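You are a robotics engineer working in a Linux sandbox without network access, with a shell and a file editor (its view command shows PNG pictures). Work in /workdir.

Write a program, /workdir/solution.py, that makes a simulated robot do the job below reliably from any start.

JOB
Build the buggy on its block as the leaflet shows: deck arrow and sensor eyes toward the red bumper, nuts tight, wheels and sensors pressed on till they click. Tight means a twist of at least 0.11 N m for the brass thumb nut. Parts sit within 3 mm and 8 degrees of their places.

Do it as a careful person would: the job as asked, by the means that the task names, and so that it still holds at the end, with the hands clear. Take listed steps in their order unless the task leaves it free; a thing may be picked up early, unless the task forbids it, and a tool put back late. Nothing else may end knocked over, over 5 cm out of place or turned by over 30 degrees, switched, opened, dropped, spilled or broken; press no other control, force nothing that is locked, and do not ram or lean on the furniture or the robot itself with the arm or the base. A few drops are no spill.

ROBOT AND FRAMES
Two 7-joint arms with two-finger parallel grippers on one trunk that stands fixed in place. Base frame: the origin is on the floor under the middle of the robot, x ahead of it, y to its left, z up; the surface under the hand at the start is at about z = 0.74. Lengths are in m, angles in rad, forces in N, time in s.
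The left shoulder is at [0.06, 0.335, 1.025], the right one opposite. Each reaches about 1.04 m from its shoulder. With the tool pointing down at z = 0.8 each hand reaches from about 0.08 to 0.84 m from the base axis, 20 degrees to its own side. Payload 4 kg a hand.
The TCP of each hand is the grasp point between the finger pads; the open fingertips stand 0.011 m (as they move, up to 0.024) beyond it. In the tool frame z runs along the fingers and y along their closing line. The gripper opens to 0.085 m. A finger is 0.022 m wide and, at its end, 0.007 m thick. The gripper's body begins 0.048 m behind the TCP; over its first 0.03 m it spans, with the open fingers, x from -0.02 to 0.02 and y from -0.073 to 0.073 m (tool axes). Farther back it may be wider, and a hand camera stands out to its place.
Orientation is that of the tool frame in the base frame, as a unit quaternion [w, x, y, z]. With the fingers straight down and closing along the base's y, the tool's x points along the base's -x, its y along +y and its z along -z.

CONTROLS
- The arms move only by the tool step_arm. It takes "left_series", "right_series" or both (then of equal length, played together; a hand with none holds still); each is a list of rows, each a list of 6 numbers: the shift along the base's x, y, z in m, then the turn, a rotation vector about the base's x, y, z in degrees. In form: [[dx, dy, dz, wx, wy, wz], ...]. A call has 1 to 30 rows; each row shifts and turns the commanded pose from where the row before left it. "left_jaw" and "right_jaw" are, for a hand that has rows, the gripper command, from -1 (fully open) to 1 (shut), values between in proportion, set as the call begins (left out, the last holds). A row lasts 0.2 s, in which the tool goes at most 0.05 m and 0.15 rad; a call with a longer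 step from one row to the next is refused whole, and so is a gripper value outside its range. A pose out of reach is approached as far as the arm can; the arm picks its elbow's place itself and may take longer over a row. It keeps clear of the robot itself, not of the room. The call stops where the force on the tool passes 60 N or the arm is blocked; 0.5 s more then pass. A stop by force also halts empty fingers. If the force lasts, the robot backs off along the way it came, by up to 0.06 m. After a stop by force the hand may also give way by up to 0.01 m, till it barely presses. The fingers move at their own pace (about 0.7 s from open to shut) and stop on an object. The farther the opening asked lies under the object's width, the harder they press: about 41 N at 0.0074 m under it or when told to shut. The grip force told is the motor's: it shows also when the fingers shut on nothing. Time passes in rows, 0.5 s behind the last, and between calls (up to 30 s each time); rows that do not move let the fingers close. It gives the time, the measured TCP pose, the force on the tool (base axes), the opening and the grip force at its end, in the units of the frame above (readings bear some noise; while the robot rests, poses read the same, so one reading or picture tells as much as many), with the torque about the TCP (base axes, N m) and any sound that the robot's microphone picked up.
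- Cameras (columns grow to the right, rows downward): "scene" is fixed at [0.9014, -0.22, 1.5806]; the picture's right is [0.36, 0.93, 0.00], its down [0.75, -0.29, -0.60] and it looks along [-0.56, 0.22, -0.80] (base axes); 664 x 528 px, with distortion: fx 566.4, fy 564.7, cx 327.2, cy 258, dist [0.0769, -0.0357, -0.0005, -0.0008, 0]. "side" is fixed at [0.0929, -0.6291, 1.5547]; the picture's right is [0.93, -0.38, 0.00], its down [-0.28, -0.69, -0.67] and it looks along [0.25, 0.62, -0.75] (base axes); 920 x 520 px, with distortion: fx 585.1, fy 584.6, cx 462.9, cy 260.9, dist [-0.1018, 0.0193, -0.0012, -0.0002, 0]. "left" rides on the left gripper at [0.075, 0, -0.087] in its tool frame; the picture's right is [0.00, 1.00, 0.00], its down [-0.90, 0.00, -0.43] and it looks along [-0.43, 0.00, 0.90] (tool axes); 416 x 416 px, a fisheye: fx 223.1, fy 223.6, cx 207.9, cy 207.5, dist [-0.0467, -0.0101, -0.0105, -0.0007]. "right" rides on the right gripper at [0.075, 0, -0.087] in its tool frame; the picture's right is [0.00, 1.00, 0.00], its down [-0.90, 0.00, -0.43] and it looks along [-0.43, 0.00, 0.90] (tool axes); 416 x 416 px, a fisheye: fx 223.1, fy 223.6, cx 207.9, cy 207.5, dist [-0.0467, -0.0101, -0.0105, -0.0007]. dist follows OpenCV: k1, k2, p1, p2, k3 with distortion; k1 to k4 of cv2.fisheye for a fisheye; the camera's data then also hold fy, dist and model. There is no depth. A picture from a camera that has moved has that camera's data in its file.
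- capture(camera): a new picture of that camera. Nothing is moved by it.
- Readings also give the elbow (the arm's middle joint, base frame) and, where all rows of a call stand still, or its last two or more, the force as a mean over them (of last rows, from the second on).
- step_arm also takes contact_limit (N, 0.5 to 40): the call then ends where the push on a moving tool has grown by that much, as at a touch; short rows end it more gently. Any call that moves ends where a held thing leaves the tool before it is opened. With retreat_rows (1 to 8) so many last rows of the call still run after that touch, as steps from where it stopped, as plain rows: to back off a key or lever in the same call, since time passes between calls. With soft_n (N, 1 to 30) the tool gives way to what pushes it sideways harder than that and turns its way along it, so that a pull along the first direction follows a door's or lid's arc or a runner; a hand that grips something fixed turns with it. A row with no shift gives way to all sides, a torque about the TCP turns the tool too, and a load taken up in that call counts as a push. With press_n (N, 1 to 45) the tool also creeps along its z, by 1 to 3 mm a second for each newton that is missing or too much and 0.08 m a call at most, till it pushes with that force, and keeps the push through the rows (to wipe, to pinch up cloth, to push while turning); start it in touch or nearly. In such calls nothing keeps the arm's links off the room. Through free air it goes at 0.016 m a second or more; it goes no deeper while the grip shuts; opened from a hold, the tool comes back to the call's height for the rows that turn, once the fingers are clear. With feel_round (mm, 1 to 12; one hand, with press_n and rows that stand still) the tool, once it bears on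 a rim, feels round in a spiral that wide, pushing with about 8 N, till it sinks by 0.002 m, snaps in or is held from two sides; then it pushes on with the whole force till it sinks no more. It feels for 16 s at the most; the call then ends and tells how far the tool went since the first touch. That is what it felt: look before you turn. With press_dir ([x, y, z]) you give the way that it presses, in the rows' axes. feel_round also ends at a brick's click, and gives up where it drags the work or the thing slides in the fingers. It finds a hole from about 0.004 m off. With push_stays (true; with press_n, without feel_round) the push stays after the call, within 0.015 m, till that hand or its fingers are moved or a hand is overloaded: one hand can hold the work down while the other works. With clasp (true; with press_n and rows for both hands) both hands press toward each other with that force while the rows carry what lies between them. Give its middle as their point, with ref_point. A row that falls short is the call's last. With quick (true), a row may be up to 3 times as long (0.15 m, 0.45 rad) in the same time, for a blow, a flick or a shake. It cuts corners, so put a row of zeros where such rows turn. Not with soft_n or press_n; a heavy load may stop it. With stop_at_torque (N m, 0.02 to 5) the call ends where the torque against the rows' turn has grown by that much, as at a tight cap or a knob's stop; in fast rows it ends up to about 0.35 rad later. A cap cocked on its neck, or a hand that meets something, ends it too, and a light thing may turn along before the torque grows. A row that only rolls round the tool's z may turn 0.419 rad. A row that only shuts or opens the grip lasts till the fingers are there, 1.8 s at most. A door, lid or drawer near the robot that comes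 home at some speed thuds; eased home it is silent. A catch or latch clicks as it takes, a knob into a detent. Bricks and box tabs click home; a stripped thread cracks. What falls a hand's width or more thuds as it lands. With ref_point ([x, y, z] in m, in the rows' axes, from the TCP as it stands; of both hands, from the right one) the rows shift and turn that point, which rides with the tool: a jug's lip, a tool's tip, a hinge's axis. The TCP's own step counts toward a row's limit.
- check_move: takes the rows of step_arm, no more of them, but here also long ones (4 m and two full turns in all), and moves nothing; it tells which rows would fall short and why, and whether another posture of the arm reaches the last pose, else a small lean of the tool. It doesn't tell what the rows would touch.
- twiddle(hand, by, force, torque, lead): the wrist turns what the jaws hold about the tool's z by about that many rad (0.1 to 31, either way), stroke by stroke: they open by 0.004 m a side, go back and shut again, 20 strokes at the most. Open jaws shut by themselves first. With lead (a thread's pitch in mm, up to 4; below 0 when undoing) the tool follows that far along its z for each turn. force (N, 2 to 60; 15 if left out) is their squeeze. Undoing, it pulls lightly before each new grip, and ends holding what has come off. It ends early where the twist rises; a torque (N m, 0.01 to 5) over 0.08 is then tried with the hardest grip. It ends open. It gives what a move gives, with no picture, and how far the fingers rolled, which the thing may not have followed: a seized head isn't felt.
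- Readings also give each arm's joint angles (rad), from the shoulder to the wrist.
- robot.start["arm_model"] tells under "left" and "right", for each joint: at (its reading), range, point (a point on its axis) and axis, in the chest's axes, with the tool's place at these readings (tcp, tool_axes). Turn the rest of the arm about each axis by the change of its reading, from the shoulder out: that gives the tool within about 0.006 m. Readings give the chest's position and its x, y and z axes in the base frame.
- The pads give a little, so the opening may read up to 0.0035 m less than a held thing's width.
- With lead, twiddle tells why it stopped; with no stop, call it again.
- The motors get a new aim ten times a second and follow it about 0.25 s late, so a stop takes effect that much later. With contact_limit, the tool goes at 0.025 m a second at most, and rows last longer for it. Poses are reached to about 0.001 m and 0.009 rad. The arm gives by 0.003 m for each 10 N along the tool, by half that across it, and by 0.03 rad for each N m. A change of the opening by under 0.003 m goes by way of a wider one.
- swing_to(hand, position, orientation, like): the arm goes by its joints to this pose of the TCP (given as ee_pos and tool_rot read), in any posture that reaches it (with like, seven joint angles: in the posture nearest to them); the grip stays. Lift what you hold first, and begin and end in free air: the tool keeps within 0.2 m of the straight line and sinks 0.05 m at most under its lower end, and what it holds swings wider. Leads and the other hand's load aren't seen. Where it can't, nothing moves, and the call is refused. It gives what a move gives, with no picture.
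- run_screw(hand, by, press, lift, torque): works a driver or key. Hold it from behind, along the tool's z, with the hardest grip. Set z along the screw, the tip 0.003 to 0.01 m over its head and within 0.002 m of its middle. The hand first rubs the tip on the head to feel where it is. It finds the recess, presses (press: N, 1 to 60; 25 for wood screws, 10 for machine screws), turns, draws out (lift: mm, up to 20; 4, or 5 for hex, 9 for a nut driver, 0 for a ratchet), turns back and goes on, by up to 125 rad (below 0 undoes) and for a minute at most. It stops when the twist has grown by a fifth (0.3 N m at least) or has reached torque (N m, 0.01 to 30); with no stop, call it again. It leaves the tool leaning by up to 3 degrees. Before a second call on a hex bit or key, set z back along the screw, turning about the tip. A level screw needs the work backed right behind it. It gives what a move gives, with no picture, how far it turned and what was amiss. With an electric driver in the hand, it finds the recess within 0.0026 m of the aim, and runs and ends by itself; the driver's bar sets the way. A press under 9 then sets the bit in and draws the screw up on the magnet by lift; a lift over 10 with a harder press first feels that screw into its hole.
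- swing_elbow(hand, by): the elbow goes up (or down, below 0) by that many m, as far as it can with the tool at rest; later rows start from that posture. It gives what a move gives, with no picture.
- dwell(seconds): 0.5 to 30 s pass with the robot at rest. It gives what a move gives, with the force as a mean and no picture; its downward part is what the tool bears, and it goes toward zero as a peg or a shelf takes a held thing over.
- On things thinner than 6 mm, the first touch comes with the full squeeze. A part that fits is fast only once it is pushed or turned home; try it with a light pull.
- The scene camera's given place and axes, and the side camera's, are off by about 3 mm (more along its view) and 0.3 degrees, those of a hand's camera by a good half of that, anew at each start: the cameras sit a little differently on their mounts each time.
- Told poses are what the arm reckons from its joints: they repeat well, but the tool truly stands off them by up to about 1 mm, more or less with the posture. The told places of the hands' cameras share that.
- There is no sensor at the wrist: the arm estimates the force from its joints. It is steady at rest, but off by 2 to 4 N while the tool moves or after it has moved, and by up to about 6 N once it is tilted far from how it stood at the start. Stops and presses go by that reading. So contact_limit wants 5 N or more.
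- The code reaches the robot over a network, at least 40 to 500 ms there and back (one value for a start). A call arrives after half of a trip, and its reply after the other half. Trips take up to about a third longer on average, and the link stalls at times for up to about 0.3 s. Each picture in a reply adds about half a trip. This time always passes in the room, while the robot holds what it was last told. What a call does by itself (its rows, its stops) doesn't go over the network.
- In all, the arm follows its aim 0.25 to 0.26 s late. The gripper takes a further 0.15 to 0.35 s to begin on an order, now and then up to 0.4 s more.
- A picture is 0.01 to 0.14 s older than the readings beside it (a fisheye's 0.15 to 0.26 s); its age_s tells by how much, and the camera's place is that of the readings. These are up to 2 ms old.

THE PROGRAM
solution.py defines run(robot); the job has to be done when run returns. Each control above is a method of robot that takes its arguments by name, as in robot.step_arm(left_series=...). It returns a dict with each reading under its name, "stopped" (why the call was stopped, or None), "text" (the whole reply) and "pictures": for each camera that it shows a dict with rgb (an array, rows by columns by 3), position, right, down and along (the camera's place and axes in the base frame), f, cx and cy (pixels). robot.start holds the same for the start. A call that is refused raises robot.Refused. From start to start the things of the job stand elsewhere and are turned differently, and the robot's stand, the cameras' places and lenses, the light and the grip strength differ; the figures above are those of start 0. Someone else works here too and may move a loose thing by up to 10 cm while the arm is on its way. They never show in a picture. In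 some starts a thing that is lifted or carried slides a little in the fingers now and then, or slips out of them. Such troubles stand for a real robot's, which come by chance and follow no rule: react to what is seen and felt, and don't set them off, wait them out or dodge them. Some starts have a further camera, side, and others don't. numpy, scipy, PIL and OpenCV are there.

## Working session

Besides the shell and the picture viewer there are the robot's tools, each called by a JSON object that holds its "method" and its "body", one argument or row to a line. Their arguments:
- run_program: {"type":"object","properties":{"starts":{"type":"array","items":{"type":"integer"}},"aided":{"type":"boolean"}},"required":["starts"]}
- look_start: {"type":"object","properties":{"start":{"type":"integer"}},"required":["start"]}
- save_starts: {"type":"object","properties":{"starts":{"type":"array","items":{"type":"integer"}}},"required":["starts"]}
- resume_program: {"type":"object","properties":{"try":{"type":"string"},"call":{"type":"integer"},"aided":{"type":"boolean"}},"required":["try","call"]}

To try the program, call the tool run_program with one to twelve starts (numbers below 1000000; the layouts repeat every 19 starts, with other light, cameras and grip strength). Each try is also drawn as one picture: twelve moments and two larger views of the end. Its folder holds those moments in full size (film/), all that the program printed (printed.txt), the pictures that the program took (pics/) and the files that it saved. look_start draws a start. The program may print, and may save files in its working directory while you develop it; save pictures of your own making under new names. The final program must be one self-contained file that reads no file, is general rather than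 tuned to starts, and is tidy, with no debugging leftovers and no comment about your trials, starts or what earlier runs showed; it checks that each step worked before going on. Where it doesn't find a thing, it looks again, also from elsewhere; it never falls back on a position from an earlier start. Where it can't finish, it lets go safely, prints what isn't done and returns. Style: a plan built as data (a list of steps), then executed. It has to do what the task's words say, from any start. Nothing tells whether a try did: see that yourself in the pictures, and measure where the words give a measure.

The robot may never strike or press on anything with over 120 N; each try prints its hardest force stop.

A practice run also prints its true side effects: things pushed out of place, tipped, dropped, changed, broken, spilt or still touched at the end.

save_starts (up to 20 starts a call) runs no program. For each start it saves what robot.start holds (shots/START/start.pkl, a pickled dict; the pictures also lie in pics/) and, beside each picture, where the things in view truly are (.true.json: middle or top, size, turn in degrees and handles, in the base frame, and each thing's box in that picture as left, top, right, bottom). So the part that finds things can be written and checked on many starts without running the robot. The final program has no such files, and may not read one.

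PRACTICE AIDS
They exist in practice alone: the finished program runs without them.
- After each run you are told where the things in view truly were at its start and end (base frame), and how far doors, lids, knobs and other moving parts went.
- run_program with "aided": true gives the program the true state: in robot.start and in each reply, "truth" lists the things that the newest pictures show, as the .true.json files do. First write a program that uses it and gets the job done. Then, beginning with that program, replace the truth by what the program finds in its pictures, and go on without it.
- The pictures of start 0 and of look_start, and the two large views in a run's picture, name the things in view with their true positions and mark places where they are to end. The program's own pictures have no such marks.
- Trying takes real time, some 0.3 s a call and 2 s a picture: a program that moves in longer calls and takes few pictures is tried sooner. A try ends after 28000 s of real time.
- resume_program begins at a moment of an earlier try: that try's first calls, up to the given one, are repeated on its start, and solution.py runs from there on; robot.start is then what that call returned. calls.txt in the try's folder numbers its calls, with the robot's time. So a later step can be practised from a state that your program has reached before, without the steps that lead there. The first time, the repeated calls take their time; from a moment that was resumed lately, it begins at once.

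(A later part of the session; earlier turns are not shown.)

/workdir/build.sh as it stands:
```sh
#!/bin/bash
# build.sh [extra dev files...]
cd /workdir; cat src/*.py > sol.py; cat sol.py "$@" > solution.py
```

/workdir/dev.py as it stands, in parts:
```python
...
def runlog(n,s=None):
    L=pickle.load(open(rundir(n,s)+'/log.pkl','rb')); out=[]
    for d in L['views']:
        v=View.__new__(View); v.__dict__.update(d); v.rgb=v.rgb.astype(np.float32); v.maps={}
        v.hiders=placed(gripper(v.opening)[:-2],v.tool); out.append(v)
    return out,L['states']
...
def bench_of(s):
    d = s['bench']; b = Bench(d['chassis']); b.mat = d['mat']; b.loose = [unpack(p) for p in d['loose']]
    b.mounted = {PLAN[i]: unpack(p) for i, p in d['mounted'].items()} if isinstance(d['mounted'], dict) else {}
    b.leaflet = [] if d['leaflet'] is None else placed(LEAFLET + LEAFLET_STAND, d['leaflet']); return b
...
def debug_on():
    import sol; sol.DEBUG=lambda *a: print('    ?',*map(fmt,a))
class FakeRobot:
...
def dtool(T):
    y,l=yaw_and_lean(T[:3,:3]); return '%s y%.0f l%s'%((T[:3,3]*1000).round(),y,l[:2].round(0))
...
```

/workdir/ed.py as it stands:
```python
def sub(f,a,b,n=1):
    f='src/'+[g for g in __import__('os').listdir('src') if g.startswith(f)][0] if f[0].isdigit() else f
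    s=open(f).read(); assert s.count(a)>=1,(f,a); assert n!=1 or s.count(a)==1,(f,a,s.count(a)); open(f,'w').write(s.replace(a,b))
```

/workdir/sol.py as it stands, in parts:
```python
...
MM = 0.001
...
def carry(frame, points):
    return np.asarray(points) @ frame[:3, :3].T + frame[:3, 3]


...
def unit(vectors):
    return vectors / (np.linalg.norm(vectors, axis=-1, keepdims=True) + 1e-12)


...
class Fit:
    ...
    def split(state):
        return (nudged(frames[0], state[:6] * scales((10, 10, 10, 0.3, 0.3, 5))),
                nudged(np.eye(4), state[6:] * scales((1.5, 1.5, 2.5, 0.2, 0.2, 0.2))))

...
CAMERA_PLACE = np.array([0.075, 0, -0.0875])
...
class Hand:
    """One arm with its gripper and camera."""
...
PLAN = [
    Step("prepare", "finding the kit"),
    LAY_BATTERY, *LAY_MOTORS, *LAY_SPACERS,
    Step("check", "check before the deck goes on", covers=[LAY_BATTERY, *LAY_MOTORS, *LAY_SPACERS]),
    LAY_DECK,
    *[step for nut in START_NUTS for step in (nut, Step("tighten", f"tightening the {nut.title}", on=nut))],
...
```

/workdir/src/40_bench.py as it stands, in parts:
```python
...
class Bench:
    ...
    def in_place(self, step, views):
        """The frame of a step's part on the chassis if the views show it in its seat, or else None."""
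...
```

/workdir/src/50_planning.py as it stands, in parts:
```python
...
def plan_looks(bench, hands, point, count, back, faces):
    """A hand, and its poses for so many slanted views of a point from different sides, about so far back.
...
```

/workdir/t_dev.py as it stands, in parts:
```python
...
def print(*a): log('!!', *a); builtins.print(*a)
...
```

```bash
cd /workdir && python - <<'E'
from ed import sub
sub('50','carry(tool, CAMERA)','carry(tool, CAMERA_PLACE)')
E
./build.sh; cat > m21.py <<'E'
from dev import *
debug_on()
vs,S=runlog(22,71)
b=bench_of(vs[169].state); hands=[Hand(FakeRobot(71),n) for n in('right','left')]
p=np.array((693.8,77.5,770.3))*MM; ax=np.array([0.8849,0.4658,0])
h,tools=plan_looks(b,hands,p,3,0.05,[ax,-ax]); print(h.name,[(dtool(t),round(unit(carry(t,CAMERA_PLACE)-p)@ax,2)) for t in tools])
vs,S=runlog(22,64)
b=bench_of(vs[123].state); p=np.array((490.9,170.3,778.5))*MM
h,tools=plan_looks(b,hands,p,3,0.05,[X,-X]); print(h.name,[(dtool(t),round(unit(carry(t,CAMERA_PLACE)-p)@X,2)) for t in tools])
for s,i,n in((58,129,14),(58,190,16),(57,145,16),(69,116,14)):
    vs,S=runlog(22,s); b=bench_of(vs[i].state); print(s,b.in_place(PLAN[n],vs[i-3:i]) is not None)
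E
python m21.py; sed -n 1,230p src/20_vision.py
```

```text
left [('[678.  72. 817.] y20 l[  7. -19.]', np.float64(-0.74)), ('[694.  78. 820.] y160 l[0. 0.]', np.float64(0.32)), ('[694.  78. 820.] y-160 l[0. 0.]', np.float64(0.47)), ('[685.  92. 817.] y-60 l[-17. -10.]', np.float64(-0.03))]
left [('[474. 170. 825.] y0 l[  0. -20.]', np.float64(-0.75)), ('[478. 159. 825.] y40 l[ 13. -15.]', np.float64(-0.57)), ('[507. 164. 825.] y160 l[ 7. 19.]', np.float64(0.7)), ('[508. 170. 825.] y180 l[ 0. 20.]', np.float64(0.75)), ('[488. 187. 825.] y-80 l[-20.  -3.]', np.float64(-0.13))]
    ? in place? front right nut [-0.4 -0.6 -1.2] mm [0.1 0.  0. ] deg 0.00
    ? in place? front right nut [-0.3 -0.6  3.1] mm [0.3 0.  0. ] deg 0.53
58 True
    ? in place? rear left nut [1.5 1.4 0.5] mm [-0.  0. -0.] deg 0.00
    ? in place? rear left nut [2.  0.5 2.8] mm [-0.  0. -0.] deg 0.00
58 False
    ? in place? rear left nut [-0.3 -0.6  2.7] mm [ 0.1  0.  -0. ] deg 0.43
57 True
    ? in place? front right nut [ 0.7  0.9 -0.3] mm [-0. -0.  0.] deg 0.00
    ? in place? front right nut [ 0.1 -0.9  3.1] mm [ 0.1  0.  -0. ] deg 0.00
69 False
# ---------------------------------------------------------------- seeing

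NEUTRAL = ("black", "steel", "white")
MAT_RGB = np.array([100, 125, 110])
# Hue and its tolerance in degrees, and the depth of tint that is too little and enough, from log(r/g) and log(g/b).
HUES = {"red": (-8, 16, 0.2, 0.35), "orange": (40, 12, 0.2, 0.33), "wood": (62, 12, 0.1, 0.15),
        "yellow": (84, 12, 0.22, 0.4), "brass": (96, 29, 0.27, 0.36), "glare": (100, 17, 0.07, 0.12),
        "green": (157, 14, 0.1, 0.17), "blue": (-140, 20, 0.12, 0.22), "navy": (-120, 20, 0.14, 0.25),
        "purple": (-57, 14, 0.14, 0.25)}


def colour_match(rgb, colour):
    """How much each pixel looks like a colour of the kit, from 0 to 1."""
    r, g, b = np.log(rgb + 6).transpose(2, 0, 1)
    tint, light = (r - g - 0.02) + 1j * (g - b - 0.02), np.maximum(np.maximum(r, g), b)
    neutral = ramp(np.abs(tint), 0.155, 0.09)

    def tinted(name):
        hue, tolerance, little, enough = HUES[name]
        off = np.abs(wrapped(np.degrees(np.angle(tint)) - hue))
        return ramp(off, tolerance + 7, tolerance) * ramp(np.abs(tint), little, enough) * ramp(light, 3, 3.5)

    if colour == "bore":
        return ramp(cv2.morphologyEx(light, cv2.MORPH_BLACKHAT, np.ones((17, 17))), 0.1, 0.35)
    if colour == "bright":
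        return neutral * ramp(light, 4.6, 5) * ramp(cv2.morphologyEx(light, cv2.MORPH_TOPHAT, np.ones((21, 21))), 0.06, 0.2)
    if colour in NEUTRAL:
        return neutral * {"white": ramp(light, 4.2, 4.8), "black": ramp(light, 5.2, 4.8), "steel": 1}[colour]
    if colour == "brass":
        return np.maximum(tinted("brass"), tinted("glare") * ramp(light, 5.05, 5.2))
    return tinted(colour)


class View:
    """A hand camera's picture, the camera's pose, and the solids that hide part of what it shows."""

    def __init__(self, picture, mount=np.eye(4), hiders=()):
        axes = np.stack([picture["right"], picture["down"], picture["along"]], 1)
        self.told = pose(picture["position"], Rotation.from_matrix(axes).as_matrix())
        self.frame = self.told @ mount
        self.focal = np.array([picture["f"], picture["fy"]])
        self.centre = np.array([picture["cx"], picture["cy"]])
        self.lens = np.asarray(picture["dist"], float)[:4]
        self.rgb = np.asarray(picture["rgb"], np.float32)
        self.hiders = list(hiders)
        self.balance = np.ones(3, np.float32)
        self.maps = {}

    @property
    def eye(self):
        return self.frame[:3, 3]

    def project(self, points):
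        local = (points - self.eye) @ self.frame[:3, :3]
        radius = np.hypot(local[..., 0], local[..., 1]) + 1e-12
        angle = np.minimum(np.arctan2(radius, local[..., 2]), 1.3)
        bent = angle * np.polyval([*self.lens[::-1], 1], angle ** 2)
        return self.centre + self.focal * local[..., :2] * (bent / radius)[..., None]

    def rays(self, pixels):
        flat = ((np.asarray(pixels, float) - self.centre) / self.focal).reshape(-1, 1, 2)
        flat = cv2.fisheye.undistortPoints(flat, np.eye(3), self.lens).reshape(-1, 2)
        return unit(np.c_[flat, np.ones(len(flat))]) @ self.frame[:3, :3].T

    def on_level(self, pixels, height):
        rays = self.rays(pixels)
        return self.eye + rays * ((height - self.eye[2]) / np.minimum(rays[:, 2], -0.05))[:, None]

    def behind(self, solids):
        """The same view, with more that hides."""
        result = copy(self)
        result.hiders = self.hiders + list(solids)
        return result

    def shows(self, points):
        """Which of these points lie in the picture with nothing known in front of them."""
        pixels = self.project(points)
        inside = (np.abs(pixels - self.centre) < 0.97 * self.centre).all(1)
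        inside &= np.linalg.norm((pixels - self.centre) / self.focal, axis=1) < 0.97
        depth = first_hit(self.hiders, self.eye, unit(points - self.eye))[0]
        return inside & (depth > np.linalg.norm(points - self.eye, axis=1) - 0.5 * MM)

    def likeness(self, colours):
        """How much each pixel looks like a colour, or like one of several."""
        if colours not in self.maps:
            self.maps[colours] = (
                np.max([self.likeness(colour) for colour in colours], axis=0) if isinstance(colours, tuple)
                else colour_match(cv2.GaussianBlur(self.rgb, (0, 0), 0.6) * self.balance, colours).astype(np.float32))
        return self.maps[colours]

    def mat_balance(self):
        """The gains that give the green mat its known colour in this picture."""
        r, g, b = np.log(cv2.GaussianBlur(self.rgb, (0, 0), 1.5) + 6).transpose(2, 0, 1)
        mat = (2 * g - r - b > 0.2) & (g > r + 0.03) & (g > b - 0.02) & (g > 3.7)
        return (MAT_RGB / np.median(self.rgb[mat], 0)).astype(np.float32) if mat.sum() > 3000 else None


def level_grid(low, high, step, height):
    xs, ys = np.meshgrid(np.arange(low[0], high[0], step), np.arange(low[1], high[1], step), indexing="ij")
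    return np.stack([xs, ys, np.full(xs.shape, height)], -1)


def sample(image, pixels):
    pixels = pixels.astype(np.float32)
    return cv2.remap(image, pixels[..., 0], pixels[..., 1], cv2.INTER_LINEAR, borderMode=cv2.BORDER_REPLICATE)


def visible_edges(view, solids, frame, colour, spacing=2.5):
    """Points on the model's edges that the view should show, some pixels apart, in the model's frame.

    With them come their tangents, and whether the model's key colour begins (1) or ends (-1) across each.
    """
    eye = carry(inverse(frame), view.eye)
    pixel = np.linalg.norm(eye) / view.focal[0]
    found = [solid.edges(eye, spacing * pixel) for solid in solids if not solid.vague]
    points, tangents = (np.vstack(part) for part in zip(*found))
    rays = unit(points - eye)
    clear = first_hit(solids, eye, rays)[0] > np.linalg.norm(points - eye, axis=1) - 0.3 * MM
    clear &= np.linalg.norm(np.cross(rays, tangents), axis=1) > 0.25
    points, tangents, rays = points[clear], tangents[clear], rays[clear]
    across = unit(np.cross(rays, tangents))
    colours = np.array([solid.colour for solid in solids] + ["nothing"])
    sides, keep = [], np.ones(len(points), bool)
    for side in (-1, 1):
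        _, near, face = first_hit(solids, eye, unit(rays + side * across * 0.2 / view.focal[0]))
        _, farther, _ = first_hit(solids, eye, unit(rays + side * across * 1.5 / view.focal[0]))
        keep &= (colours[near] == colours[farther]) & view.shows(carry(frame, points + side * across * 3 * pixel))
        sides.append((colours[near], np.where(near < 0, 0, face)))
    (before, face_before), (after, face_after) = sides
    keep &= (before != after) | (face_before != face_after)
    change = np.isin(after, colour).astype(int) - np.isin(before, colour)
    change[(before == "bore") | (after == "bore")] = 0
    return points[keep], tangents[keep], across[keep], change[keep], (before == after)[keep]


def find_edges(view, frame, edges, colour, reach):
    """Searches across each model edge: its pixel, the way across, how far off the real edge is, and how clear."""
    points, tangents, across, change, crease = edges
    pixels = view.project(carry(frame, points))
    along = unit(view.project(carry(frame, points + 1e-4 * tangents)) - pixels)
    normals = along[:, ::-1] * [1, -1]
    normals *= np.sign(((view.project(carry(frame, points + 1e-4 * across)) - pixels) * normals).sum(1))[:, None]
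    offsets = np.arange(-np.ceil(reach) - 2, np.ceil(reach) + 2.1, 0.5)
    lines = pixels[:, None] + offsets[:, None] * normals[:, None]
    profile = sum(sample(view.rgb, lines + k * along[:, None]) for k in (-0.8, 0, 0.8)) / 3
    key = sample(view.likeness(colour), lines)
    slope = np.linalg.norm(profile[:, 5:-1] + profile[:, 4:-2] - profile[:, 2:-4] - profile[:, 1:-5], axis=2)
    contrast = slope / (profile[:, 3:-3].sum(2) + 60)
    agreement = np.where(change[:, None] == 0, 0.6, 0.3 + 1.2 * change[:, None] * (key[:, 6:] - key[:, :-6]))
    strength = ramp(contrast, 0.05, 0.35) * np.clip(agreement, 0.02, 1) * np.where(crease, 0.5, 1)[:, None]
    peak = (slope[:, 1:-1] >= slope[:, :-2]) & (slope[:, 1:-1] > slope[:, 2:])
    offsets = offsets[4:-4]
    merit = peak * strength[:, 1:-1] * np.exp(-(offsets / reach) ** 2)
    row, best = np.arange(len(points)), merit.argmax(1)
    left, middle, right = (slope[row, best + k] for k in range(3))
    fraction = np.clip(0.25 * (left - right) / np.minimum(left - 2 * middle + right, -1e-6), -0.25, 0.25)
    return pixels, normals, offsets[best] + fraction, strength[row, best + 1] * peak[row, best]


@dataclass
class Fit:
    frame: np.ndarray
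    support: float      # the share of the expected edges that the pictures bear out
    count: int


def scales(spread):
    return np.r_[np.array(spread[:3]) * MM, np.radians(spread[3:])]


def fit(views, solids, colour, start, spread, reach):
    """Fits a model's pose to the views. Spread tells how far it may shift along, and turn about, each axis."""
    frame, basis = start, np.diag(scales(spread))
    state, support, count = np.zeros(6), 0.0, 0
    for width in [w for w in (16, 11, 8, 6, 4, 3, 2) if w <= reach] + [1.5, 1.2]:
        seen = [(view, visible_edges(view, solids, frame, colour)) for view in views]
        seen = [(view, edges) for view, edges in seen if len(edges[0])]
        count = sum(len(edges[0]) for _, edges in seen)
        if count < 8:
            return Fit(frame, 0.0, count)
        worth = sum((np.where(edges[3] == 0, 0.6, 1) * np.where(edges[4], 0.5, 1)).sum() for _, edges in seen)
        for _ in range(2):
            rows, trials = [], [nudged(frame, 0.01 * step) for step in basis.T]
            for view, edges in seen:
                pixels, normals, miss, weight = find_edges(view, frame, edges, colour, width)
                moved = view.project(np.array([carry(trial, edges[0]) for trial in trials]))
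                rows.append((((moved - pixels) * normals).sum(2).T / 0.01, miss, weight))
            slopes, misses, weights = (np.concatenate(part) for part in zip(*rows))
            step = np.zeros(6)
            for scale in np.array([0.8, 0.5, 0.35, 0.3]) * width:
                trust = weights / (1 + ((misses - slopes @ step) / scale) ** 2) / max(0.5, 0.3 * width) ** 2
                step = np.linalg.solve(slopes.T * trust @ slopes + np.eye(6), slopes.T * trust @ misses - state)
            state += step
            frame = nudged(start, basis @ state)
            support = (weights * np.exp(-((misses - slopes @ step) / 0.9) ** 2)).sum() / worth
    return Fit(frame, support, count)


def fit_mount(views, frames):
    """How the camera truly sits on the hand, from where views turned different ways each saw the same thing."""
    def split(state):
        return (nudged(frames[0], state[:6] * scales((10, 10, 10, 0.3, 0.3, 5))),
                nudged(np.eye(4), state[6:] * scales((1.5, 1.5, 2.5, 0.2, 0.2, 0.2))))

    def misfit(state):
        thing, mount = split(state)
        errors = [difference(view.told @ mount @ inverse(view.frame) @ frame, thing) for view, frame in zip(views, frames)]
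        return np.r_[np.ravel(errors / scales((0.3, 0.3, 0.4, 0.3, 0.3, 0.1))), state]

    return split(least_squares(misfit, np.zeros(12), loss="soft_l1", f_scale=2).x)


def slide(views, solids, colour, start, reach, step, axes=(X, Y)):
    """Slides a model along axes to where its key colour's borders suit the views best: the pose and the merit."""
    ticks = np.arange(-(reach // step), reach // step + 1) * step * MM
    shifts = np.stack(np.meshgrid(*[ticks] * len(axes)), -1).reshape(-1, 1, len(axes)) @ np.array(axes)
    merit, count = np.zeros(len(shifts)), 0
    for view in views:
        points, _, across, change, _ = visible_edges(view, solids, start, colour, spacing=4)
        width = max(0.7 * step * MM, 1.5 * np.linalg.norm(start[:3, 3] - view.eye) / view.focal[0])
        points, across = points[change != 0], (across * change[:, None] * width)[change != 0]
        if len(points):
            inside, outside = (sample(view.likeness(colour), view.project(carry(start, points + side * across) + shifts))
                               for side in SIDES)
            merit, count = merit + (inside - outside).sum(1), count + len(points)
    return shifted(start, shifts[merit.argmax(), 0]), merit.max() / max(count, 1)


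def cover(views, solids, colours, frame):
    """How well the colours suit the model: those within its outline are its own, and those just outside aren't."""
```

```bash
cd /workdir && awk 'length>120' sol.py | wc -l && awk 'length>130 {print FILENAME":"FNR": "$0}' src/*.py | cut -c1-220; python -c "import black" ; python -m pyflakes sol.py; python -c "import pycodestyle"; python -c "import autopep8"
```

```text
66
src/10_models.py:200:          + pinches((-0.4, 0, 0), X, 64.2, [(1, 0, 3), (-2, 0, 3.5)]) + pinches((4, 0, 0), Z, 22, [(1, 0, 3), (-3, 0, 3.5)]), usual=2),
src/10_models.py:213:     Kind("scanner", SCANNER, ("red", "black"), [("red", 31), ("black", 22)], ROUND, [np.eye(3), turn(Y, 90), turn(Y, 180), turn(Y, 30)],
src/20_vision.py:267:     return np.log(sample(view.rgb, view.project(points)).mean(2) + 6) if view.shows(points[::4, ::4].reshape(-1, 3)).all() else None
src/30_hand.py:95:                   + 6 * ramp(across, 0.15, 0.45) + 6 * ramp(across, 0.35, 0.45) + (lean / 30) ** 2 + 50 * ((lean > 63) | (span > 0.735) | (span < 0.23) | (bend > 122)))
src/30_hand.py:179:         rows = [STILL] * 3 * (opening is not None) + [as_row(np.r_[0, 0, 0, self.aim[:3, 2] * np.radians(degrees) / count])] * count
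src/40_bench.py:71:     return sum(marking(view, kind.solids, kind.mark, frame) - marking(view, kind.solids, kind.mark, frame @ kind.flip) for view in views)
src/40_bench.py:182:         return [point for i, point in enumerate(spots) if all(np.linalg.norm(point - better) > 0.6 * kind.size for better in spots[:i])]
src/40_bench.py:220:         for tilt, axis in [(0, X)] + [(tilt, axis) for tilt in (25, -25, 45, -45) for axis in frame[:3, :3].T if abs(axis[2]) < 0.8]:
src/40_bench.py:272:             if close and all(np.linalg.norm(point - carry(frame, kind.middle)) > kind.size for frame, rating in found if rating > 0.4):
src/40_bench.py:286:             start, _ = best_of(slide(views, buggy, colours, self.chassis @ pose(rotation=turn(Z, yaw)), 30, 3) for yaw in range(-12, 13, 2))
src/40_bench.py:287:             result = max(result, fit(views, buggy, colours, start, (3, 3, 0.05, 0.05, 0.05, 2), 8), key=lambda option: option.support)
src/50_planning.py:45:             return leaving if leaving > 50 else max(leaving, self.crowding(shut, [shifted(tool, -k * entry) for k in (0, 0.5, 1)]))
src/50_planning.py:91:     start_floor, end_floors = (np.minimum((frames[:, 2, :3] @ corners(part.kind.solids).T).min(1) + frames[:, 2, 3], bench.mat[2, 3])
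src/50_planning.py:106:         place, place_cost = cheapest(places, place_costs, there.placing_cost(grip.width, entry), bound - own - pick_costs.min(), 12)
src/50_planning.py:144:             tool, _ = cheapest(tools, hand.strain(tools), Room(bench, bench.solids(), *goals).placing_cost(hand.opening, -20 * MM * Z), 45)
src/50_planning.py:152:     return min(((hand, tool) for hand in hands for tool in tools), key=lambda pair: pair[0].strain(pair[1]) + 0.5 * pair[0].parked)
src/50_planning.py:164:             options = [backed(pose(point, tool_rotation(yaw) @ turn(Y, lean)), back + more) for lean in (-20, 0, 20) for more in (0, 0.03)]
src/60_builder.py:86:         rotations = [tool_rotation(yaw - 30 * hand.side, (lean, 0, 0)) for yaw, lean in ((80, 0), (130, 25), (180, 0), (230, -25), (280, 0))]
src/60_builder.py:151: WHEEL_PECKS = [np.array([0, y, z]) * MM for y, z in ((0, 0), (0, 1.4), (1.3, 0), (-1.3, 0), (0, -1.4), (0, 2.8), (1.3, 2), (-1.3, 2), (0, 4.2))]
src/60_builder.py:169:         frame = shifted(kind.alike(frame, planned), sight * [1, 1, 0] * (sight @ (planned - frame)[:3, 3]) * ramp(sight[2], 0.5, 0.3))
src/60_builder.py:281:                 nuisances = [part for part in bench.loose if np.linalg.norm(places - part.middle, axis=1).min() < 0.08 and self.choose(step, part)]
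src/60_builder.py:538:             grips = [grip for grip in KINDS[handle.kind].grips if grip.cost == 0 and abs(grip.tool[1, 1]) * grip.tool[2, 2] < -0.99]Traceback (most recent call last):
  File "<string>", line 1, in <module>
    import black
ModuleNotFoundError: No module named 'black'
python3.13: No module named pyflakes
Traceback (most recent call last):
  File "<string>", line 1, in <module>
    import pycodestyle
ModuleNotFoundError: No module named 'pycodestyle'
Traceback (most recent call last):
  File "<string>", line 1, in <module>
    import autopep8
ModuleNotFoundError: No module named 'autopep8'
```

```bash
cd /workdir && cat > rewrap.py <<'E'
import tokenize, io, ast, glob
LIM=120
def once(text):
    lines=text.split('\n'); toks=list(tokenize.generate_tokens(io.StringIO(text).readline)); stack=[]; opts={}
    for i,t in enumerate(toks):
        row,col=t.start
        if stack and row<=len(lines) and len(lines[row-1])>LIM and toks[i-1].end[0]==row and t.type not in(tokenize.COMMENT,tokenize.NL):
            rank={'for':0,'if':0.5,'else':0.5,'and':1,'or':1,'+':2,'&':2,'-':2.5,'*':3}.get(t.string) if lines[row-1][col-1]==' ' and lines[row-1][t.end[1]:][:1]==' ' else None
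            if toks[i-1].string==',' and not stack[-1][2]: rank=1
            if rank is not None:
                ind=stack[-1][1]
                if col-1<=LIM and ind+len(lines[row-1])-col<=LIM and col-ind>20 and len(lines[row-1])-col>7:
                    opts.setdefault(row,[]).append((len(stack)*10+rank-col/200,col,ind))
        if t.type==tokenize.OP and t.string in'([{': stack.append([row,t.end[1],False])
        elif t.type==tokenize.OP and t.string in')]}': stack.pop()
        elif stack and t.string in('for','lambda'): stack[-1][2]=True
        elif stack and t.string in('in',':'): stack[-1][2]=False
    for row in sorted(opts,reverse=True):
        _,col,ind=min(opts[row]); l=lines[row-1]
        lines[row-1:row]=[l[:col].rstrip(),' '*ind+l[col:]]
    return '\n'.join(lines)
if __name__=='__main__':
  for f in sorted(glob.glob('src/*.py')):
    a=open(f).read(); b=once(a); assert ast.dump(ast.parse(a))==ast.dump(ast.parse(b)); open(f,'w').write(b)
E
cp -r src old/src_prewrap; python rewrap.py; diff -r old/src_prewrap src | grep '^>' | cut -c3-; echo; awk 'length>120 {print FILENAME":"FNR": "$0}' src/*.py
```

```text
            return max((frame @ pose(rotation=spin) for spin in self.turns),
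                       key=lambda f: np.vdot(f[:3, :3], reference[:3, :3]))
            return min(abs(angle_between(rotation[2], Z) - angle_between(other[2], spin[2]))
                       for spin in self.turns[::len(ROUND)])
    Kind("battery", BATTERY, ("purple", "white", "black"), [("purple", 15)], SAME,
         [turn(X, a) for a in (0, 180, 90, -90)],
         + pinches((-0.4, 0, 0), X, 64.2, [(1, 0, 3), (-2, 0, 3.5)])
         + pinches((4, 0, 0), Z, 22, [(1, 0, 3), (-3, 0, 3.5)]), usual=2),
         pinches((0, 0, 0), Y, 16, NUT_REACHES, [0])
         + pinches((0, 0, 0), Y, 16, NUT_REACHES, range(15, 360, 15), firm=False),
    Kind("scanner", SCANNER, ("red", "black"), [("red", 31), ("black", 22)], ROUND,
         [np.eye(3), turn(Y, 90), turn(Y, 180), turn(Y, 30)],
         pinches((0, 0, 10), Y, 44, [(7, 0, 0), (7, 5, 1), (3, 0, 1.5)]), mark=SCANNER[2],
         flip=pose_mm(0, 0, 28, turn(X, 180))),
        return neutral * ramp(light, 4.6, 5) * ramp(cv2.morphologyEx(light, cv2.MORPH_TOPHAT, np.ones((21, 21))),
                                                    0.06, 0.2)
        errors = [difference(view.told @ mount @ inverse(view.frame) @ frame, thing)
                  for view, frame in zip(views, frames)]
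            inside, outside = (sample(view.likeness(colour),
                                      view.project(carry(start, points + side * across) + shifts))
    alike = [solid.grown(0.7 * MM)
             for solid in solids if solid is not mark and {solid.colour, mark.colour} <= set(NEUTRAL)]
    return np.log(sample(view.rgb, view.project(points)).mean(2)
                  + 6) if view.shows(points[::4, ::4].reshape(-1, 3)).all() else None
                  + 6 * ramp(across, 0.15, 0.45) + 6 * ramp(across, 0.35, 0.45) + (lean / 30) ** 2
                  + 50 * ((lean > 63) | (span > 0.735) | (span < 0.23) | (bend > 122)))
        rows = [STILL] * 3 * (opening is not None) + [as_row(np.r_[0, 0, 0, self.aim[:3, 2]
                                                                   * np.radians(degrees) / count])] * count
        return self.play(rows + ([] if position is None else [as_row(np.r_[position - self.aim[:3, 3], 0, 0, 0])]),
                         opening)
            self.call("swing_to", hand=self.name, position=goal[:3, 3].tolist(), orientation=[w, x, y, z],
                      like=ELBOW_UP)
    return sum(marking(view, kind.solids, kind.mark, frame) - marking(view, kind.solids, kind.mark, frame @ kind.flip)
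               for view in views)
    options = [refit(kind, shifted(frame, -drop * MM * Z), [view], (0.5, 0.5, 2, 1, 1, 1), 3)
               for drop in range(0, 25, 4)]
    return best if cover(views, CHASSIS, ("blue",), best) > 0.55 and cover(views, CHASSIS[1:2], ("red",),
                                                                           best) > 0.05 else None
        return [point for i, point in enumerate(spots)
                if all(np.linalg.norm(point - better) > 0.6 * kind.size for better in spots[:i])]
                poses += [(self.bridging(kind, middle, rotation, edge), LEANING, 0.04)
                          for edge in self.brinks(kind, middle)]
        for tilt, axis in [(0, X)] + [(tilt, axis) for tilt in (25, -25, 45, -45)
                                      for axis in frame[:3, :3].T if abs(axis[2]) < 0.8]:
            if close and all(np.linalg.norm(point - carry(frame, kind.middle)) > kind.size
                             for frame, rating in found if rating > 0.4):
            start, _ = best_of(slide(views, buggy, colours, self.chassis @ pose(rotation=turn(Z, yaw)), 30, 3)
                               for yaw in range(-12, 13, 2))
            result = max(result, fit(views, buggy, colours, start, (3, 3, 0.05, 0.05, 0.05, 2), 8),
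                         key=lambda option: option.support)
        rough, _ = best_of(slide(views, LEAFLET, "white", pose(start, turn(Z, yaw)), 300, 20)
                           for yaw in range(-24, 25, 8))
        close, merit = best_of(slide(views, LEAFLET, "white", rough @ pose(rotation=turn(Z, yaw)), 30, 6)
                               for yaw in (-3, 0, 3))
CORNERS = [(a, b, f"{end} {side}") for a, end in zip(SIDES, ("front", "rear"))
           for b, side in zip(SIDES, ("left", "right"))]
CLICK_WHEELS = [Step("click", f"{name} wheel", "wheel", pose_mm(61.55 * a, 68.5 * b, 11, turn(X, 90 * b)), 9.5,
                     (0, -b, 0), motor)
            return leaving if leaving > 50 else max(leaving, self.crowding(shut, [shifted(tool, -k * entry)
                                                                                  for k in (0, 0.5, 1)]))
    start_floor, end_floors = (np.minimum((frames[:, 2, :3] @ corners(part.kind.solids).T).min(1) + frames[:, 2, 3],
                                          bench.mat[2, 3])
            options.append((own + pick_costs.min() + place_costs.min(), own, hand, grip, picks, pick_costs, places,
                            place_costs))
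        place, place_cost = cheapest(places, place_costs, there.placing_cost(grip.width, entry),
                                     bound - own - pick_costs.min(), 12)
                return cost if cost > 50 else max(cost, around.crowding(wide, [tool, backed(tool, 15 * MM),
                                                                               backed(tool, HOVER)]))
    for goals in ([origin] if origin is not None
                  else [], *(resting_frames(bench, part, rest) for rest in part.kind.rests)):
            tool, _ = cheapest(tools, hand.strain(tools),
                               Room(bench, bench.solids(), *goals).placing_cost(hand.opening, -20 * MM * Z), 45)
    return min(((hand, tool) for hand in hands for tool in tools),
               key=lambda pair: pair[0].strain(pair[1]) + 0.5 * pair[0].parked)
            options = [backed(pose(point, tool_rotation(yaw) @ turn(Y, lean)), back + more) for lean in (-20, 0, 20)
                       for more in (0, 0.03)]
        if room.gap(body, [shifted(hand.aim, aside + up * MM * Z)
                           for up in (4, 8, 12, 16, 20)]) > (MM if aside.any() else -MM):
    busy = Room(bench, [solid.grown(10 * MM) for tool in work for solid in placed(worker.solids(), tool)],
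                bench.chassis)
        return max(0, sum(step.kind == name for step in self.to_do)
                   - sum(part.kind.name == name for part in self.bench.loose))
        goals = clear_way(self.bench, hand, goal, opening or hand.opening,
                          self.other_solids(hand)) if self.bench else [goal]
        rotations = [tool_rotation(yaw - 30 * hand.side, (lean, 0, 0))
                     for yaw, lean in ((80, 0), (130, 25), (180, 0), (230, -25), (280, 0))]
        views = self.looks(hand, [pose(chassis[:3, 3] - rotation @ [0.055, 0, 0.085], rotation)
                                  for rotation in rotations])
        return self.looks(hand, [pose((max(middle[0] + x, 0.35), middle[1] + hand.side * y, 0.93), rotation)
                                 for x, y in spots])
PECKS = [radius * MM * turn(Z, 720 * k / count)[:, 0] for radius, count in ((0, 1), (0.9, 5), (1.8, 9))
         for k in range(count)]
WHEEL_PECKS = [np.array([0, y, z]) * MM
               for y, z in ((0, 0), (0, 1.4), (1.3, 0), (-1.3, 0), (0, -1.4), (0, 2.8), (1.3, 2), (-1.3, 2), (0, 4.2))]
        frame = shifted(kind.alike(frame, planned),
                        sight * [1, 1, 0] * (sight @ (planned - frame)[:3, 3]) * ramp(sight[2], 0.5, 0.3))
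        hands = [hand for hand in self.hands
                 if step.kind != "wheel" or hand.side * (seat - self.bench.chassis)[1, 3] > 0]
        for part in sorted((part for part in self.bench.loose if part.kind is kind and part is not without),
                           key=effort):
        path = np.vstack([carry(shifted(seat, -bench.way(step) * back * MM), kind.skin)
                          for back in (0, step.depth + 16)])
                nuisances = [part for part in bench.loose
                             if np.linalg.norm(places - part.middle, axis=1).min() < 0.08 and self.choose(step, part)]
            if not (any(self.move_aside(part) for part in nuisances)
                    or any(self.move_aside(part, step) for part in own)):
        self.travel(transfer.hand, shifted(transfer.place, SAG * Z
                                           - self.bench.way(step) * (step.depth + 14) * MM), rest=2)
            grips = [grip for grip in KINDS[handle.kind].grips
                     if grip.cost == 0 and abs(grip.tool[1, 1]) * grip.tool[2, 2] < -0.99]
                        hand.move((nudged(hand.aim, difference(middle @ grip, hand.tool)), MM), rest=2,
                                  contact_limit=15)
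        print("Not done: " + ", ".join(step.title for step in builder.to_do) if builder.to_do
              else "The buggy is built.")

src/20_vision.py:269:     """The lightness at a grid of points on a flat solid, in mm from its middle; None if the view doesn't show them all."""
src/30_hand.py:153:             astray = np.linalg.norm(off[:3]) > (4 + options.get("contact_limit", 0) / 3) * MM or np.linalg.norm(off[3:]) > 0.04
src/40_bench.py:7: # The ratings from which a part is worth a closer look, counts as seen from afar and from close by, and is where expected.
src/40_bench.py:70:     """How much more the views speak for a part's mark being where this frame has it than where its flipped twin does."""
src/40_bench.py:215:         if frame is None or not kind.mark or sureness(kind, frame, views) + 15 * kind.is_round * self.as_laid(frame) > -2:
src/50_planning.py:106:     for least, own, hand, grip, picks, pick_costs, places, place_costs in sorted(options, key=lambda option: option[0])[:150]:
src/60_builder.py:196:         self.origin = frame if kind.lies_flat(frame) and bench.ground(part.middle) < bench.chassis[2, 3] - 5 * MM else None
src/60_builder.py:244:         """Lays a part on a free spot, as far along its way to a step's seat as one move gets it; tells whether it did."""
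src/60_builder.py:371: PITCH, FREE_TURNS, STROKE = 0.7, 5.3, 270   # the studs' thread in mm, the turns that a nut runs freely, a stroke in degrees
```

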